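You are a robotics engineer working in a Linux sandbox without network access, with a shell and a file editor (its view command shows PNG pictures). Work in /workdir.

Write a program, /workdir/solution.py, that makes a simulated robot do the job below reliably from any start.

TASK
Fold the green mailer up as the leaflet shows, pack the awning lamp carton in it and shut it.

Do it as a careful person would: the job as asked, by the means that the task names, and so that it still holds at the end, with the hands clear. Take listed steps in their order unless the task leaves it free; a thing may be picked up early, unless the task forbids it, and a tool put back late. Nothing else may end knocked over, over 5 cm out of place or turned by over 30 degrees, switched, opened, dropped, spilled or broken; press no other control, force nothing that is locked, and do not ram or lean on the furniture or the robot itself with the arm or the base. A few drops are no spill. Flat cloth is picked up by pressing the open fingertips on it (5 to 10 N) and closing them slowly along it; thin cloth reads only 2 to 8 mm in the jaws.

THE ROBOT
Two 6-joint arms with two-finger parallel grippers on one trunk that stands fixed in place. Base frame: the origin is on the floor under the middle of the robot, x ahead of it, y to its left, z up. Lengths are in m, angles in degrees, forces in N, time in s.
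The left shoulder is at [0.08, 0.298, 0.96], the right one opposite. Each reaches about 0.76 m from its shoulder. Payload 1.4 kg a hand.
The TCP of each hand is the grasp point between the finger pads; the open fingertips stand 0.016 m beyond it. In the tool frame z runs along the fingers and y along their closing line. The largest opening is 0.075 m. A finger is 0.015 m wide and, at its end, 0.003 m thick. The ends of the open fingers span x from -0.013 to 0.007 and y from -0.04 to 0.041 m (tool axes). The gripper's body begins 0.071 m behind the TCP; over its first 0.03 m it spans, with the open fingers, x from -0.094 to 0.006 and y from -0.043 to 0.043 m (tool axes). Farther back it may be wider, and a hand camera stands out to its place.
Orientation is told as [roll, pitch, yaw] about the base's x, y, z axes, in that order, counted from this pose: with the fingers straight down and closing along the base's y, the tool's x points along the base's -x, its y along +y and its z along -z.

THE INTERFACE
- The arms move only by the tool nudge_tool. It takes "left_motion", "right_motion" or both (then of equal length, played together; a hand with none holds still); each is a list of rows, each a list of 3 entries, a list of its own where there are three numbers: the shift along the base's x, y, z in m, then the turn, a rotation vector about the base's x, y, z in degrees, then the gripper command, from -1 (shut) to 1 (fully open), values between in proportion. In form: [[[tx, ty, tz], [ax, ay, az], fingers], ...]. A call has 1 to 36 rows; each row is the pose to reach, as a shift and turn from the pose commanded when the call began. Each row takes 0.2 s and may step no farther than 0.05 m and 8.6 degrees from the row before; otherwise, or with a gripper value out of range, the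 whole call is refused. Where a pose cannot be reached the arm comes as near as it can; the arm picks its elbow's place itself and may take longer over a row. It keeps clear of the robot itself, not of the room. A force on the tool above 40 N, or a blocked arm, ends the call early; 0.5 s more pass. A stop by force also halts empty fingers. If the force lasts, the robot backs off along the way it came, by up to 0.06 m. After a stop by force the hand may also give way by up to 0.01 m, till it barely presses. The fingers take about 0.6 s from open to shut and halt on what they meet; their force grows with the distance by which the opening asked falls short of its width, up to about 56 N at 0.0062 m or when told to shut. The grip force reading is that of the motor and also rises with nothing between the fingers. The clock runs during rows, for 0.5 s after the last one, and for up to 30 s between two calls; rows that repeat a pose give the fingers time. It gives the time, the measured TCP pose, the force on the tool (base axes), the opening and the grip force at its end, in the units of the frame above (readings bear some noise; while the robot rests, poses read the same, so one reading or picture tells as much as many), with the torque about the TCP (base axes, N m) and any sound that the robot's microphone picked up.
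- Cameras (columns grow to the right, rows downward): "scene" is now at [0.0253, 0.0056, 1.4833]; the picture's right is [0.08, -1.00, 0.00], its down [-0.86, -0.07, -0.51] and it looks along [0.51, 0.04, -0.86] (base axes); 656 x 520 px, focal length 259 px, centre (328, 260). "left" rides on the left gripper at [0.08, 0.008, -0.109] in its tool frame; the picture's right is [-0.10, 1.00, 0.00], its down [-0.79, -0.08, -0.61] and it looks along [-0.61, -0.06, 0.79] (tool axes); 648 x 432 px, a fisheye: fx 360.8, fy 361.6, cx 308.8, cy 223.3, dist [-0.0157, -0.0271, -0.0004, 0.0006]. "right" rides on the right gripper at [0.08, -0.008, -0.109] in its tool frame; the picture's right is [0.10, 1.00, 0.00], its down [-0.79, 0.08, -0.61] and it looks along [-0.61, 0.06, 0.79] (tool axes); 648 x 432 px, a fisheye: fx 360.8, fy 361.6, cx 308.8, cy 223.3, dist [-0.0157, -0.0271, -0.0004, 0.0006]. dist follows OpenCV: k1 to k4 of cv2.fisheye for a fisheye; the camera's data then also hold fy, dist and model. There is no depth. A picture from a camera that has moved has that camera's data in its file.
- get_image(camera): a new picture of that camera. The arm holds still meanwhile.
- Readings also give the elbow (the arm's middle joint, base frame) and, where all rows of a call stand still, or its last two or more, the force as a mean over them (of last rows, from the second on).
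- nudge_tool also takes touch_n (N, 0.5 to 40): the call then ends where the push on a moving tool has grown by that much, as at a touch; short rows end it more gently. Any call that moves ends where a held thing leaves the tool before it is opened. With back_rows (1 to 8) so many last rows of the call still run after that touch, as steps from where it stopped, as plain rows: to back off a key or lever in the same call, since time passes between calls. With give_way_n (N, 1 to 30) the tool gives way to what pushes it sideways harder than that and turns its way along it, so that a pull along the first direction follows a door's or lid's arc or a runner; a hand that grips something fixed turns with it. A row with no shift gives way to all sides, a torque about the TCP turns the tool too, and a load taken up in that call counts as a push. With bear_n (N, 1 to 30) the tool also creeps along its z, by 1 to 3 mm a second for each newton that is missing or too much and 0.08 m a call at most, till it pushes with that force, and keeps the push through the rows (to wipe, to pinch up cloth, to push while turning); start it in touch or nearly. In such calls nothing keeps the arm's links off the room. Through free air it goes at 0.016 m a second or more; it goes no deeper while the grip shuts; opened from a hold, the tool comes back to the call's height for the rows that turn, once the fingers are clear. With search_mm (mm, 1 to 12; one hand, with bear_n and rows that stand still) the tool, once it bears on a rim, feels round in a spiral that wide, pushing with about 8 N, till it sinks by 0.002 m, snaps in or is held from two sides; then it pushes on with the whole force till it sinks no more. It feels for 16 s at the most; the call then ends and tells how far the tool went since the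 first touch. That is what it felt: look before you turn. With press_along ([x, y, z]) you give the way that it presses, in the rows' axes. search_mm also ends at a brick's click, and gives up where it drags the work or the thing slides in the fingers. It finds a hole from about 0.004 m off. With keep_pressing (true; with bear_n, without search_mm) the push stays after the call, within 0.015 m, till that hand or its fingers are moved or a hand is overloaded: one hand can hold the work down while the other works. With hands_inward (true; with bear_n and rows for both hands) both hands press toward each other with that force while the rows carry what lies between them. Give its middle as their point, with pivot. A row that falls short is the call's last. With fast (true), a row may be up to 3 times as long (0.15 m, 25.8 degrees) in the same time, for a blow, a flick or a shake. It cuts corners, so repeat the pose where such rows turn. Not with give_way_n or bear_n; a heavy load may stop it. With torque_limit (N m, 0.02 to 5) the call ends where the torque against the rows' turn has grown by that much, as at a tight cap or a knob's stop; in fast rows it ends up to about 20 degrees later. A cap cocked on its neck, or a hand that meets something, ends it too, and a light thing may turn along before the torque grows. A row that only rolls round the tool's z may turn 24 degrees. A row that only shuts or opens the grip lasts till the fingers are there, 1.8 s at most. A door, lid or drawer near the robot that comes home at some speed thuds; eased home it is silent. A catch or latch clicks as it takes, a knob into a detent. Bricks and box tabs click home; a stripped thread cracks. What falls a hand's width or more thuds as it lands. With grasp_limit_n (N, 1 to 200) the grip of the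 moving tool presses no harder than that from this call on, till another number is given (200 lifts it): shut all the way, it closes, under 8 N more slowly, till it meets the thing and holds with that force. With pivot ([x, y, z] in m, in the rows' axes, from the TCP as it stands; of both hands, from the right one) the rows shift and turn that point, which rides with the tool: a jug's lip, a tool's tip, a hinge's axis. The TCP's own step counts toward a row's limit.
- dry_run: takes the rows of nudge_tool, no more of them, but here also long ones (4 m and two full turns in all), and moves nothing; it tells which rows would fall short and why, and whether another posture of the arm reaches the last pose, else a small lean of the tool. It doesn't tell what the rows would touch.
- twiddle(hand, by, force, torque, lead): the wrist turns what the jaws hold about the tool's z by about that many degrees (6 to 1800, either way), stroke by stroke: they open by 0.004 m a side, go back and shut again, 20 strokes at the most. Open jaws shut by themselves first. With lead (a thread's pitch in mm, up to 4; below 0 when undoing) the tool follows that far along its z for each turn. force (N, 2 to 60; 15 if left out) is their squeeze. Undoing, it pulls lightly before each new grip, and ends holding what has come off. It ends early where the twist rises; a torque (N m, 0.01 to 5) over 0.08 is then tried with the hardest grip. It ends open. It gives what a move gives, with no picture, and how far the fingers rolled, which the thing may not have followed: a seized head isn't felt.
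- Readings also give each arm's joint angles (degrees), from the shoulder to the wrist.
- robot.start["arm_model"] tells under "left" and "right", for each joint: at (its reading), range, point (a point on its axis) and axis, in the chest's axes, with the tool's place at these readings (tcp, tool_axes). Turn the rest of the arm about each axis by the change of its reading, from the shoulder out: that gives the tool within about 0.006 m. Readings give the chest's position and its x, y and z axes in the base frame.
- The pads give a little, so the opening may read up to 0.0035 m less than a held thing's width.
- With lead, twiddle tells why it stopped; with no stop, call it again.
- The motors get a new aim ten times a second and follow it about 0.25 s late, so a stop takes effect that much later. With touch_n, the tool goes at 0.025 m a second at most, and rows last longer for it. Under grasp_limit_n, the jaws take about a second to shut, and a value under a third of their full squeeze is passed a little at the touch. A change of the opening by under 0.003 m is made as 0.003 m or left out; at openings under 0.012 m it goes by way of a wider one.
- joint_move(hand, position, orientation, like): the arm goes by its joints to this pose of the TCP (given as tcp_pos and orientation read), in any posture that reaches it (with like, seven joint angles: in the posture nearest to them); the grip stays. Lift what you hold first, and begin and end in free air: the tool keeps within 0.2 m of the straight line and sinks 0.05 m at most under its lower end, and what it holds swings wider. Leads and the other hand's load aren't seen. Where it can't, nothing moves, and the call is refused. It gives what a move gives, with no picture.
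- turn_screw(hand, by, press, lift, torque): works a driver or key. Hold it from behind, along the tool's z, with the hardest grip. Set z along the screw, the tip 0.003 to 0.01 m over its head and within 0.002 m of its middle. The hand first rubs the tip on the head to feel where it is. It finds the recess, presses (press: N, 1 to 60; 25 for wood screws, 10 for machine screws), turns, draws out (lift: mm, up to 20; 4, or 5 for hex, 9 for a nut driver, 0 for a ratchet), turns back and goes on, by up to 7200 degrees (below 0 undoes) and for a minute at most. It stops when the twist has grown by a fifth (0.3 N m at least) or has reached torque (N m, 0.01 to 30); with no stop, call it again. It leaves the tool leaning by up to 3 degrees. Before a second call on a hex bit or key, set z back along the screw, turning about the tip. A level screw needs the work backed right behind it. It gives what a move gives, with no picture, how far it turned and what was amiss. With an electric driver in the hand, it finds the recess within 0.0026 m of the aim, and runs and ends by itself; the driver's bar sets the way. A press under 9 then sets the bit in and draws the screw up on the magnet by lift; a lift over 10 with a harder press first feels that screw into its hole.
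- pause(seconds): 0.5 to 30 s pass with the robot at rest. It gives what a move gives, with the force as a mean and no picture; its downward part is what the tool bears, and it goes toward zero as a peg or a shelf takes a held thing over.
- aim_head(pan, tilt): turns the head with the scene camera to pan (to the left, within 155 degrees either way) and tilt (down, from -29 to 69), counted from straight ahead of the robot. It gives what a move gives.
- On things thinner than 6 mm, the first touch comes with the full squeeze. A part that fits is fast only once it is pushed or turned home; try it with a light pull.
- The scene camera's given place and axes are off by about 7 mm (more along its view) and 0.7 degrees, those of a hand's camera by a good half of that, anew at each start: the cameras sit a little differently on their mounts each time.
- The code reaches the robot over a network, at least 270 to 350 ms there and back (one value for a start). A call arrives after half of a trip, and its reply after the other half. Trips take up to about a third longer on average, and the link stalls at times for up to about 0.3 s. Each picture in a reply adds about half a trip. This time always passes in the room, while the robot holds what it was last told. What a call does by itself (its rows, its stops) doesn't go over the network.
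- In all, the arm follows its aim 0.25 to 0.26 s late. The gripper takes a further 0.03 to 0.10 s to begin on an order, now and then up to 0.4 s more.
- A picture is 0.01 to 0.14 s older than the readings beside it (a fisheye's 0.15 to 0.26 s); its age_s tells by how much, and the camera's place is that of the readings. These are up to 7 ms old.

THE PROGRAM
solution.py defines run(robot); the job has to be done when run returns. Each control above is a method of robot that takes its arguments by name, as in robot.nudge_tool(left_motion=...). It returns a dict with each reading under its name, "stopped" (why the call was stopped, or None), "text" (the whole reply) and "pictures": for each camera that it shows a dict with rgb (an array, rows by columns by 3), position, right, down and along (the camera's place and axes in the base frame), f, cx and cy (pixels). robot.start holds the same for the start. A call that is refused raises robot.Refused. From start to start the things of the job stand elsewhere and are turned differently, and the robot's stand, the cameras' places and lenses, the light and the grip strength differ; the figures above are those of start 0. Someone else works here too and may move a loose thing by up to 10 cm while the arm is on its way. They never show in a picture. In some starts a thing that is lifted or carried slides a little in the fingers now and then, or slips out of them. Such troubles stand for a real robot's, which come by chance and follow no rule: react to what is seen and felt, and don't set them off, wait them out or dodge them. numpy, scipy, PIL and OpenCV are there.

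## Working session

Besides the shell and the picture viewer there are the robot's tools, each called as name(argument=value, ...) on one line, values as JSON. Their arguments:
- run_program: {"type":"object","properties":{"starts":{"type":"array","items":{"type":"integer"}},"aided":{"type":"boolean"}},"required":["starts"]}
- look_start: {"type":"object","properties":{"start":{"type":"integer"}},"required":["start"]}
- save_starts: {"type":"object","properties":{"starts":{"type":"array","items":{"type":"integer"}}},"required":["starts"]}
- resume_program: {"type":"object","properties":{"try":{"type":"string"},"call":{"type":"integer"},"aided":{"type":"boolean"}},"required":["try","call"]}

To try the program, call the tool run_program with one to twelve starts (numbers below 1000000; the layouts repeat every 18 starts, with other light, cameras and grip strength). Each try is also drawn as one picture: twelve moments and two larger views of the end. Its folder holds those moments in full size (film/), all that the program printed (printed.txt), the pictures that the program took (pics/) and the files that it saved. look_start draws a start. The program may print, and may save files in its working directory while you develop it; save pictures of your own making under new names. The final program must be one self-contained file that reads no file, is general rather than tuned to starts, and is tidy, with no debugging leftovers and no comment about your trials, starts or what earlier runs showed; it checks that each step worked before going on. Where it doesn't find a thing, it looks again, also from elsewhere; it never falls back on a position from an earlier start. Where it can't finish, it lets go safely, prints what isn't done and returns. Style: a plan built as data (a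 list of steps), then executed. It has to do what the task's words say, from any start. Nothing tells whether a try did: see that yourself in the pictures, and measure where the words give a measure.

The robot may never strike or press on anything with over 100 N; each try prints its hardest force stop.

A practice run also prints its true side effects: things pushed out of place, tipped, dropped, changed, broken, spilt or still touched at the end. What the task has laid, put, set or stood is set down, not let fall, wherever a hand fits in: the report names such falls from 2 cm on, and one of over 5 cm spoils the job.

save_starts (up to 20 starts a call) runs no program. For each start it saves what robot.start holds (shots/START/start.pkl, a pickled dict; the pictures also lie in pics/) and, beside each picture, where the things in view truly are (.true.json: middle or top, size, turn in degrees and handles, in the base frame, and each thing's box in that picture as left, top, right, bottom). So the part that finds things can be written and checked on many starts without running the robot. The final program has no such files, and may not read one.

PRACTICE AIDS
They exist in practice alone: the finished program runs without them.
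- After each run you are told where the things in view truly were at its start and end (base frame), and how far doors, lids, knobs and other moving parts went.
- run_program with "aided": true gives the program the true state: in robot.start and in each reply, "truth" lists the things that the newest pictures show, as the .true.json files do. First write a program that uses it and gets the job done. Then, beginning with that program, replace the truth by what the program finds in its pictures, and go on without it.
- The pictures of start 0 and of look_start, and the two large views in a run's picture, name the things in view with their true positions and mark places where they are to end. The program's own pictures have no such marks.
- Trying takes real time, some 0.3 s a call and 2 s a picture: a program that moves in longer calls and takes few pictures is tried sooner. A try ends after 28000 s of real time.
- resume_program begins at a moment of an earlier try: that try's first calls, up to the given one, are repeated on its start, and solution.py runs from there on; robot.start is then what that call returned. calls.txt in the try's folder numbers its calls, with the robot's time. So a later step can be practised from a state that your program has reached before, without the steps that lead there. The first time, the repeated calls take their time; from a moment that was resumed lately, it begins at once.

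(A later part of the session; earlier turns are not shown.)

```bash
cd /workdir; sed -n '/^def turn_back/,$p' src/folds.py; awk '/STAGE 8/,0' runs/048_start206/log.txt | cut -c1-170 | head -64
```

```text
def turn_back(job, arm, options, height, press, need):
    """Pinches a back ear at some height and turns the back wall up by it, pressing the ear down on the floor with some force.
    An option is the wall's and the ear's last angle, and the fingers' slant from the ear's length toward the wall's top.
    Gives the ways by which the wall is let back to an angle."""
    name, start = arm.side + " back ear", job.angle

    def angles(t, option):
        return {**start, "back": (1 - t) * start["back"] + t * option[0], name: start[name] + min(1, 2 * t) * (option[1] - start[name])}

    def at(t, option, loaded=True):
        now, slant = angles(t, option), np.radians(option[2])
        M = fold(now)[name]
        R = M[:3, :3] @ aim(-np.cos(slant) * arm.out - np.sin(slant) * AWAY, np.sin(slant) * arm.out - np.cos(slant) * AWAY)
        w = way(apply(M, (EAR_U + 0.039) * arm.out + vec(0, HALF_V + height, CARD / 2)) + 0.008 * R[:, 2], R, 0)
        push = -loaded * min(1, 4 * t) * (0.25 + 0.75 * t ** 6) * min(press, 0.055 / give(job, arm, w, UP)) * UP
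        moment = loaded * spring("back", now["back"], start["back"]) * (1 - (press > 0) * t ** 6)
        return w.but(push=push, twist=moment * RIGHT + np.cross(-0.05 * arm.out, push))

    option = first_with_room(job, arm, options, lambda o: [
        (along(at(0, o), -0.06).but(opening=0.04), {}), (at(0, o).but(opening=0.04), {}), (at(1, o), angles(1, o))], need)
    pinch(job, arm, lambda: at(0, option, False), "back", name)
    start = dict(job.angle)
    job.bend({"back": option[0], name: option[1]}, 2)
    path = [at(t, option) for t in steps(0, 1, 0.03)]
    job.go(arm, *path, path[-1], step=0.015)
    trace('stands', np.round(option))
    return lambda angle: [at(t, option, False) for t in steps(1, max(0, (angle - start["back"]) / (option[0] - start["back"])), 0.15)]


def raise_back(job, arm, wait):
    """Folds the back wall up as far as the hand can take it from where it rests."""
    name = arm.side + " back ear"
    wall, ear = job.angle["back"], job.angle[name]
    options = [(to, bent, slant) for to in (91, 84, 77, 70, 60, 50) for bent in (90, 72) for slant in range(56, -9, -8) if to > wall + 5]
    ways_back = turn_back(job, arm, options, 0.03, 0, 0.007)
    if wait:
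        job.pause(wait)
    rest = rest_after(job.angle["back"]) * (1 + wait / 240)
    job.bend({"back": max(wall, rest - 3), name: ear}, 7)
    job.go(arm, *ways_back(rest), step=0.015)
    unpinch(job, arm)


def stand_back(job, arm):
    """Holds the back wall upright and the mailer down, with the fingers above the front ear."""
    ear = min(job.angle[arm.side + " back ear"], 88)
    turn_back(job, arm, [(90, bent, slant) for bent in (ear, 80, 72) for slant in range(48, 23, -4)], 0.041, 16, 0.008)
    arm.keep_holding()


def set_back(job, arm, to=88.3):
    """Turns the held back wall to where neither its corners nor its ears are in the way of the side walls' tops."""
    point, axis = crease("back")
    for k in range(3):
        before, held, wall = arm.measured(), job.now(arm), job.angle["back"]
        if abs(wall - to) < 1.6 + 0.5 * k:
            return
        if wall > to and k == 0:
            pressed = np.cross(apply(held.T, TIP * UP) - point, held.push) @ axis
            held = held.but(twist=held.twist + 0.5 * (spring("back", to, 40) - pressed - held.twist @ axis) * axis)
        job.go(arm, *[held.carried(about(point, axis, to - wall))] * 2)
        arm.keep_holding()
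        job.bend({"back": wall + np.degrees(rotvec(arm.measured()[:3, :3] @ before[:3, :3].T)) @ job.box[:3, :3] @ axis}, 1)
        trace('back set', round(wall, 1), round(job.angle["back"], 1))
        job.look(job.other(arm))


# The course of a roll: all three creases together, the outer wall, the hand's lean, its push inward and down,
# and how far from its crease the inner wall is touched.
ROLL = np.array([(100, 30, 55, 0.3, 0, 0.042), (140, 55, 55, 0.5, 0.2, 0.039), (158, 72, 48, 1.4, 1.6, 0.037), (178, 91, 30, 2.2, 3, 0.037),
                 (205, 91, 18, 1, 2.8, 0.04), (235, 91, 0, 0, 2.2, 0.044), (270, 91, 0, 0, 2, 0.044)])


def roll(job, arm):
    """One finger rolls the inner wall over the ears and down while the other raises the outer wall; then they squeeze the two."""
    names = outer, _, inner = [f"{arm.side} {n}" for n in ("outer", "top", "inner")]

    def course(turned):
        return [np.interp(turned, ROLL[:, 0], column) for column in ROLL.T[1:]]

    def angles(turned):
        rise, done = course(turned)[0], min(1, (turned - first.sum()) / max(20, 150 - first.sum()))
        return dict(zip(names, (1 - done) * first * turned / first.sum() + done * vec(rise, (turned - rise) / 2, (turned - rise) / 2)))

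    def at(turned, slant, loaded=True):
        _, lean, inward, down, touched = course(turned)
        R, placed = leaning(arm.out, lean, -AWAY) @ ry(-np.radians(slant)), fold(angles(turned))
        tip = behind([inner], angles(turned), (INNER_U + touched) * arm.out - 0.012 * AWAY, R)[0]
        across = R[:, 1] * np.sign(R[:, 1] @ arm.out)
        to_wall = -apply(inverse(placed[outer]), tip)[2] / min(-1e-3, placed[outer][:3, 2] @ across)
        over_table = np.clip((tip[2] - 0.014) / max(-across[2], 0.01), 0.02, OPEN)
        opening = np.interp(turned, (145, 165), (over_table, min(OPEN, to_wall)))
        return way(tip, R, opening, -arm.out, push=-loaded * (inward * arm.out + down * UP))

    def beside_it(slant):
        return at(first.sum(), slant, False).but(shift=0.02 * arm.out)

    first = vec(*(job.angle[name] for name in names))
    slant = first_with_room(job, arm, range(6, 35, 4), lambda g: [(beside_it(g), {})] + [(at(a, g), angles(a)) for a in (140, 160, 200, 235, 270)])
    arrive(job, arm, beside_it(slant).but(shift=0.02 * arm.out + 0.03 * UP), outer, inner)
    if "back" not in job.belief.fixed:
        set_back(job, job.other(arm))
    first = vec(*(job.angle[name] for name in names))
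    job.bend(dict(zip(names, np.maximum(first, (50, 15, 20)))), 12)
    job.go(arm, beside_it(slant), *[at(a, slant) for a in steps(first.sum(), 180, 7)], step=0.015, grip=20)
    trace('over')
    job.go(arm, *[at(a, slant) for a in steps(180, 237, 6)], step=0.015)
    trace('half')
    job.pause(14)
    job.go(arm, *[at(a, slant) for a in steps(237, 270, 6)], *[at(270, slant).but(opening=0)] * 3, step=0.015)
    trace('squeezed')
    job.bend(dict(zip(names, (50, 38, 68))), 10, surely=True)
    home = at(270, slant, False).but(opening=0)
    for k in range(4):
        if 0.0105 < arm.opening < 0.035:
            job.go(arm, *[home.carried(about(apply(home.T, TIP * UP), AWAY, k * a)) for a in (0, 1, 2, 0, -2, -1, 0, 0)], grip=200)
            trace('hard')
    expect(0.004 < arm.opening < 0.015, f"the {inner} wall has not gone down")


def lock_wall(job, arm, clicks):
    """Rolls a side wall, and rocks it with a light grip till so many tabs have clicked into their slots. The hand keeps hold."""
    roll(job, arm)
    here = slack(job.now(arm))
    tip = apply(here.T, TIP * UP)
    for k in range(6):
        if job.clicks >= clicks:
            break
        if k in (2, 4):
            job.go(arm, here, here, here, grip=200)
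        rocked = [here.carried(about(tip, AWAY, a * (1 + k / 5))) for a in (0, 0, 0, 2, 4, 2, 0, -2, -4, -2, 0)]
        job.go(arm, *[w.but(push=-2 * UP) for w in rocked], grip=4 + k % 2 * 3)
        trace('seat', k)
    job.go(arm, here, here, here.but(push=-2 * UP), grip=200)
    expect(job.clicks >= clicks, f"the {arm.side} tabs have not clicked")
    arm.keep_holding()
    job.fix({name: 90 for name in ("front", "back", *[f"{arm.side} {n}" for n in ("front ear", "back ear", "outer", "top", "inner")])})


def press_top(job, arm):
    """Shut fingers press a doubled wall's top down."""
    options = [way(0.1035 * arm.out + vec(0, -0.01, 0.068), leaning(-AWAY, lean, -AWAY), 0) for lean in (10, 20, 30)]
    w = first_with_room(job, arm, options, lambda w: [(w.but(shift=0.02 * UP), {})])
    arrive(job, arm, w.but(shift=0.035 * UP))
    job.tries(arm, w.but(shift=0.012 * UP), w.but(pace=GENTLE), *[w.but(push=-f * UP) for f in (2, 5, 8, 11, 14, 17, 17, 17)])
    trace('pressed')
    job.go(arm, w, w.but(shift=0.04 * UP))
STAGE 8 roll the far side wall in
== stand_back l [270] 550s @413,231,-87  LO=46 LBE=89 LT=1 LI=26 LFE=91
    look 271 l [407,181,416,179,416,179] box[18,11]-3 carton[-5,0]-1 RI:21/14 front:73/80 
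  pinched [275] 563s @413,231,-87 l[-85,95,50]w2 r[47,-65,44]w2 
  stands [90 88 36] [276] 571s @413,231,-87 l[-90,49,39]w2 r[47,-65,44]w2 back=90
== set_front r [276] 571s @413,231,-87  
  upright 8.3 6.5 [277] 572s @413,231,-87 l[-90,49,39]w2 r[48,-59,44]w2 front=88
  let go [278] 574s @413,231,-87 l[-90,49,38]w2 r[76,-59,119]w29 
== lock_wall r [278] 574s @413,231,-87  
    look 279 r [372,199,372,199] box[17,11]-3 carton[-4,-1]-1 RI:19/14 LBE:93/89 
  back set 90.4 87.8 [282] 585s @413,231,-87 l[-88,51,40]w2 r[256,-14,86]w72 
    look 282 r [378,191] box[17,11]-3 carton[-4,-1]-1 RI:18/14 LBE:93/89 
  over [285] 592s @411,242,-88 l[-85,52,40]w2 r[107,-1,69]w51 RI=30 RT=46 RO=90 back=87
  half [286] 595s @411,242,-88 l[-85,52,41]w2 r[104,2,40]w37 RI=39 RT=99
  squeezed [288] 613s @411,241,-88 l[-86,52,41]w2 r[110,0,17]w26 RI=67 RT=95
  hard [289] 615s @411,242,-88 l[-85,52,40]w2 r[118,0,19]w9 RI=110 RT=70
   TEXT 290 heard: click, click
  seat 0 [290] 618s @411,241,-88 l[-86,52,41]w2 r[118,0,17]w10 RI=100 RT=80
    look 291 r [330,189] box[17,12]-3 carton[-3,-1]-1 RI:90/101 RT:90/80 
== unpinch l [293] 620s @411,241,-88  
  let go [294] 623s @411,241,-87 l[-87,16,112]w30 r[122,1,18]w8 
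STAGE 9 roll the near side wall in
== lock_wall l [294] 623s @411,241,-87  
    look 295 l [417,129] box[17,12]-3 carton[-2,-2]-0 RI:90/100 RT:90/80 
  over [298] 638s @411,234,-87 l[-70,-2,56]w50 r[122,1,18]w8 LO=90 LT=23 LI=73
  half [299] 641s @411,234,-87 l[-75,-1,30]w35 r[122,1,18]w8 LI=125
  squeezed [301] 659s @411,234,-87 l[-83,0,21]w20 r[121,1,18]w8 LT=32 LI=132
  hard [302] 661s @411,234,-87 l[-87,1,20]w8 r[121,1,18]w8 LT=57 LI=123
  seat 0 [303] 664s @411,234,-87 l[-87,1,19]w9 r[121,1,18]w8 LT=60 LI=120
  seat 1 [304] 667s @411,234,-87 l[-87,1,18]w9 r[121,1,18]w8 
  seat 2 [306] 672s @411,234,-87 l[-87,1,18]w9 r[121,1,18]w8 
  seat 3 [307] 675s @410,235,-86 l[-86,3,18]w9 r[122,0,18]w8 
  seat 4 [309] 680s @410,234,-86 l[-86,2,18]w10 r[122,0,18]w8 
  seat 5 [310] 683s @410,235,-86 l[-86,2,17]w10 r[122,0,18]w8 
lock_wall: the left tabs have not clicked
    look 312 l [360,212,360,188] box[16,12]-4 carton[1,-3]+0 RI:90/100 RT:90/80 LBE:113/89 LT:61/34 LI:54/79 
== lock_wall l [314] 687s @409,236,-86  LO=49 LT=34 LI=79
    look 315 l [429,123] box[17,12]-4 carton[1,-3]+0 RI:90/100 RT:90/80 LBE:113/89 LT:62/34 LI:54/79 
  over [318] 696s @409,234,-86 l[-77,-4,54]w48 r[122,0,18]w8 LO=85
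  half [319] 698s @409,234,-86 l[-77,-2,30]w37 r[122,0,18]w8 LT=42 LI=104
  squeezed [321] 718s @409,233,-86 l[-88,1,18]w9 r[122,0,18]w8 LO=90 LT=57 LI=122
  seat 0 [322] 721s @409,233,-86 l[-88,1,17]w9 r[123,0,18]w8 LT=60
  seat 1 [323] 724s @409,232,-86 l[-89,1,17]w9 r[122,0,18]w8 LI=120
  seat 2 [325] 728s @409,233,-86 l[-87,1,17]w9 r[122,0,18]w8 
  seat 3 [326] 731s @408,233,-86 l[-88,0,17]w9 r[122,0,18]w8 
  seat 4 [328] 736s @408,233,-86 l[-88,0,17]w9 r[122,0,18]w8 
  seat 5 [329] 739s @407,233,-86 l[-87,0,17]w9 r[122,1,18]w8 
lock_wall: the left tabs have not clicked
    look 331 l [352,235,352,234] box[17,11]-3 carton[0,-3]+0 RI:90/100 RT:90/80 LBE:110/89 LT:63/34 LI:51/79 LFE:96/89 
roll the near side wall in: lock_wall has not worked
  RECOVER [333] 743s @408,235,-86 l[-89,-18,84]w24 r[122,0,18]w8 LO=49 LT=34 LI=79
    look 335  [373] box[18,11]-3 carton[0,-3]+0 RI:90/99 RT:90/80 LO:44/49 LT:65/34 LI:50/79 LFE:96/89 
    look 338 lr [360,292,472,360,292,471] box[18,11]-3 carton[2,-4]+0 RI:90/99 RT:90/80 LBE:106/89 LT:59/34 LI:55/79 LFE:96/89 
== take_wall r [341] 756s @408,235,-86  
    look 343 r [428,451,428,451] box[19,11]-4 carton[2,-4]+0 RI:90/99 RT:90/80 LT:58/34 LI:57/79 
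  pinched [347] 767s @407,241,-86 r[125,-3,36]w9 
    look 347 r [431,219] box[19,12]-3 carton[-2,-2]-0 RI:90/100 RT:90/80 LT:59/34 LI:57/79 
== lock_wall l [349] 767s @407,241,-86 tilt(1, 2)  
    look 351 l [439,160,439,160] box[20,12]-4 carton[4,-3]+1 RI:90/100 RT:90/80 LBE:106/89 LT:58/34 LI:57/79 LFE:96/89 
  over [354] 777s @406,241,-85 l[-68,-1,54]w51 r[124,-5,38]w9 LO=90
  half [355] 780s @406,240,-85 l[-75,0,29]w36 r[123,-5,38]w9 LO=87 LT=43 LI=105
  squeezed [357] 799s @407,240,-85 l[-85,1,17]w9 r[124,-6,38]w9 LO=90 LT=57 LI=122
  seat 0 [358] 802s @407,240,-85 l[-85,1,17]w9 r[124,-6,38]w9 LT=60
  seat 1 [359] 806s @407,240,-85 l[-84,1,17]w9 r[124,-6,38]w9 LI=119
```

```bash
cd /workdir; ls; wc -l src/*.py; diff -rq src /tmp/w/src048; cat tools/final.sh
```

```text
exp
old
out
pics
runs
shots
sim
solution.py
src
start0
tools
   183 src/belief.py
    38 src/body.py
    43 src/cam.py
   143 src/carton.py
   382 src/folds.py
   214 src/hands.py
     1 src/head.py
    99 src/job.py
   134 src/kin.py
   171 src/lid.py
   136 src/model.py
   226 src/motion.py
    48 src/mount.py
   205 src/plan.py
   162 src/route.py
   174 src/sight.py
    36 src/table.py
  2395 total
#!/bin/bash
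# the finished program -> $1
cd /workdir; cat src/{head,kin,cam,model,body,sight,belief,mount,table,motion,job,route,hands,folds,lid,carton,plan}.py | grep -v '^ *\(if .*: \)\?trace(' > $1
```

```bash
cd /workdir; cat src/carton.py
```

```text
HALF_TURNS = [pose(rz(a)) for a in (0, np.pi)]

# Grips across the carton's width, in its frame: the hand's lean along it, its place along it, and the camera's side.
CARTON_GRIPS = [way(vec(shift, 0, 0.002 - 0.008 * np.cos(np.radians(lean))), leaning(-RIGHT, lean, camera * RIGHT), OPEN)
                for lean, shift, camera in ((24, -0.02, -1), (32, -0.02, -1), (24, -0.004, -1), (32, -0.004, -1), (12, -0.02, -1), (0, 0.015, 1),
                                            (15, 0, 1), (30, -0.01, 1), (42, -0.025, -1), (42, -0.025, 1))]


def descent(put):
    """The ways by which the carton comes down at its place, clear of the lid."""
    return [put.but(shift=h * UP - back * AWAY, opening=0) for h, back in ((0.09, 0.03), (0.075, 0.006), (0.012, 0))]


def carton_move(job, arm, goals, skews=((0, 0),), need=0.01):
    """How much room a hand has to take the carton and set it down, with its grip and its ways there.
    The jaws may be tilted and turned a little against the carton, which then settles in them."""
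    placed, found = fold(job.angle), []

    def to_take(w):
        return (room(job, arm, w.but(shift=h * UP), placed) for h in (0, 0.06, 0.03))

    def to_put(w):
        yield from to_take(w)
        yield from (room(job, arm, above.but(opening=0.055), placed) + 0.006 for above in descent(w)[:2])

    for grip in CARTON_GRIPS:
        takes = [grip.carried(inverse(job.box) @ job.carton @ H @ pose(rz(np.radians(b)) @ rx(np.radians(a)))) for a, b in skews for H in HALF_TURNS]
        puts = [grip.but(opening=0.062).carried(inverse(job.box) @ goal @ H) for goal in goals for H in HALF_TURNS]
        take, put = best_of(takes, to_take, need), best_of(puts, to_put, need)
        found.append((min(*to_take(take), *to_put(put)), grip, take, put))
        if found[-1][0] >= need:
            break
    return max(found, key=lambda f: f[0])


def move_carton(job, arm, grip, take, put):
    """Takes the carton and sets it down; if the way is barred, it is set back."""
    on_carton = take.carried(inverse(job.carton) @ job.box)
    arrive(job, arm, take.but(shift=0.06 * UP))
    origin = on_carton.carried(job.carton)
    take = origin.carried(inverse(job.box))
    job.go(arm, take.but(shift=0.03 * UP), take, step=0.012)
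    job.go(arm, *[take.but(opening=0)] * 3, grip=9 + 3 * min(job.attempt, 2))
    trace('taken')
    expect(arm.opening > 0.045, "the jaws have missed the carton")
    arm.load, job.belief.carton_on_table = apply(inverse(grip.T), CARTON_POINTS), False
    if not any(carry(job, arm, put) and job.look(arm) and lower(job, arm, put) for _ in range(2)):
        put = origin.carried(inverse(job.box))
        if carry(job, arm, put):
            lower(job, arm, put)
    arm.load, held, there = None, arm.opening > 0.045, slack(job.now(arm)).but(opening=put.opening)
    job.put(CARTON_AT, arm.measured() @ inverse(grip.T), 0.012)
    expect(held, "the carton has slipped from the jaws")
    job.tries(arm, there, there, there.but(shift=0.06 * UP), grip=200, step=0.02)


def carry(job, arm, put):
    """Lifts the carton, if the hand still has it, and takes it over its place; tells whether it got there."""
    here = slack(job.now(arm))
    try:
        expect(arm.opening > 0.045, "the jaws are empty")
        job.go(arm, here.but(shift=0.012 * UP, pace=0.002), here.but(shift=max(0.012, 0.075 - here.T[2, 3]) * UP), step=0.02)
        travel(job, arm, descent(put)[0])
    except Failed as failure:
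        print(f"carry: {failure}")
        return False
    return True


def lower(job, arm, put):
    """Lowers the carton till it bears; tells whether it got to its place."""
    job.tries(arm, *descent(put)[1:], put.but(opening=0, push=-UP, pace=GENTLE), step=0.015)
    trace('set')
    return job.measured(arm)[2, 3] < put.T[2, 3] + 0.015


def draw_carton(job, arm):
    """Shut fingers reach over the carton's far edge and draw it toward the shoulder."""
    inward = unit((arm_base(arm.side) - job.carton[:3, 3]) * (1, 1, 0))
    near = np.sign(inward @ job.carton[:3, :3])

    def at(option, distance, force=0):
        tip = apply(job.carton, vec(0.032, -CARTON_SIZE[1] / 2, 0) * near + 0.012 * UP) - 0.018 * inward
        R = leaning(inward, option[0], inward) @ rz(np.radians(option[1]))
        return way(tip + distance * inward, R, 0, push=force * (0.4 * inward - UP)).carried(inverse(job.box))

    option = first_with_room(job, arm, [(lean, roll) for lean in range(30, 76, 3) for roll in (0, 45, -45, 70, -70)], lambda o: [
        (at(o, d, 2).but(shift=h * UP), {}) for d in (0, 0.08) for h in (0, 0.025)], 0.008)
    arrive(job, arm, at(option, 0).but(shift=0.025 * UP))
    job.go(arm, at(option, 0).but(shift=0.02 * UP), at(option, 0).but(pace=GENTLE), at(option, 0, 2), at(option, 0.08, 2),
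           at(option, 0.08), at(option, 0.075).but(shift=0.05 * UP), step=0.012)
    job.put(CARTON_AT, pose(p=0.06 * inward) @ job.carton, 0.02)


def bare_places(job, arm):
    """Poses for the carton on the bare table, handy for an arm and clear of the work; the best first."""
    handy = vec(0.34, -0.23 * MIRROR[arm.side])

    def merit(T):
        points = apply(T, CARTON_POINTS)
        spare = min(job.table.from_edge(points) - 0.02, job.table.from_others(points) - 0.04, from_work(job, points) - 0.015, 0)
        return 10 * min(spare, job.table.from_leaflet(points).min() - 0.08) - np.linalg.norm(T[:2, 3] - handy)

    shifts = [vec(x, y * MIRROR[arm.side]) for x in np.arange(-0.06, 0.25, 0.03) for y in np.arange(-0.33, 0.07, 0.03)]
    places = sorted((place_at(*handy + shift, yaw) @ CARTON_LYING for shift in shifts for yaw in (0, 45, 90, 135)), key=merit, reverse=True)
    return places[:10]


def set_aside(job, arm):
    """Brings the carton to a bare place beside the work, or at least nearer."""
    free, *move = carton_move(job, arm, bare_places(job, arm), [(0, 0), *[(a, b) for a in (0, -12, 12) for b in (-15, 15)]])
    trace('aside', round(free, 3))
    if free > 0.008:
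        move_carton(job, arm, *move)
    else:
        draw_carton(job, arm)


def in_box(job):
    return np.all(np.abs(apply(inverse(job.box) @ job.carton, CARTON_POINTS))[:, :2] < (HALF_U, HALF_V))


def pack(job, arm):
    """Lays the carton in the box, if the hand can take it there from where it lies; else it is brought to a better place."""
    if not in_box(job):
        places = [pose(rz(-MIRROR[arm.side] * np.radians(turned)), (0, v, CARD)) @ CARTON_LYING
                  for turned, v in ((0, -0.004), (0, -0.012), (9, -0.009), (17, -0.005))]
        free, *move = carton_move(job, arm, [job.box @ T for T in places], need=0.008)
        trace('packing', round(free, 3))
        if free < 0.001 - 0.007 * job.attempt or job.attempt == 2:
            return set_aside(job, arm)
        move_carton(job, arm, *move)
    for make_way in (stand_by, park):
        make_way(job, arm)
        view = job.view()
        found, share = search(view, job.table.evidence(view, CARTON), CARTON, CARTON_FACES, job.carton, 90)
        trace('packed', round(share, 2), (1e3 * (inverse(job.box) @ found)[:2, 3]).round())
        if share > 0.45:
            job.put(CARTON_AT, found)
            job.belief.carton_on_table = not in_box(job)
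            return
```

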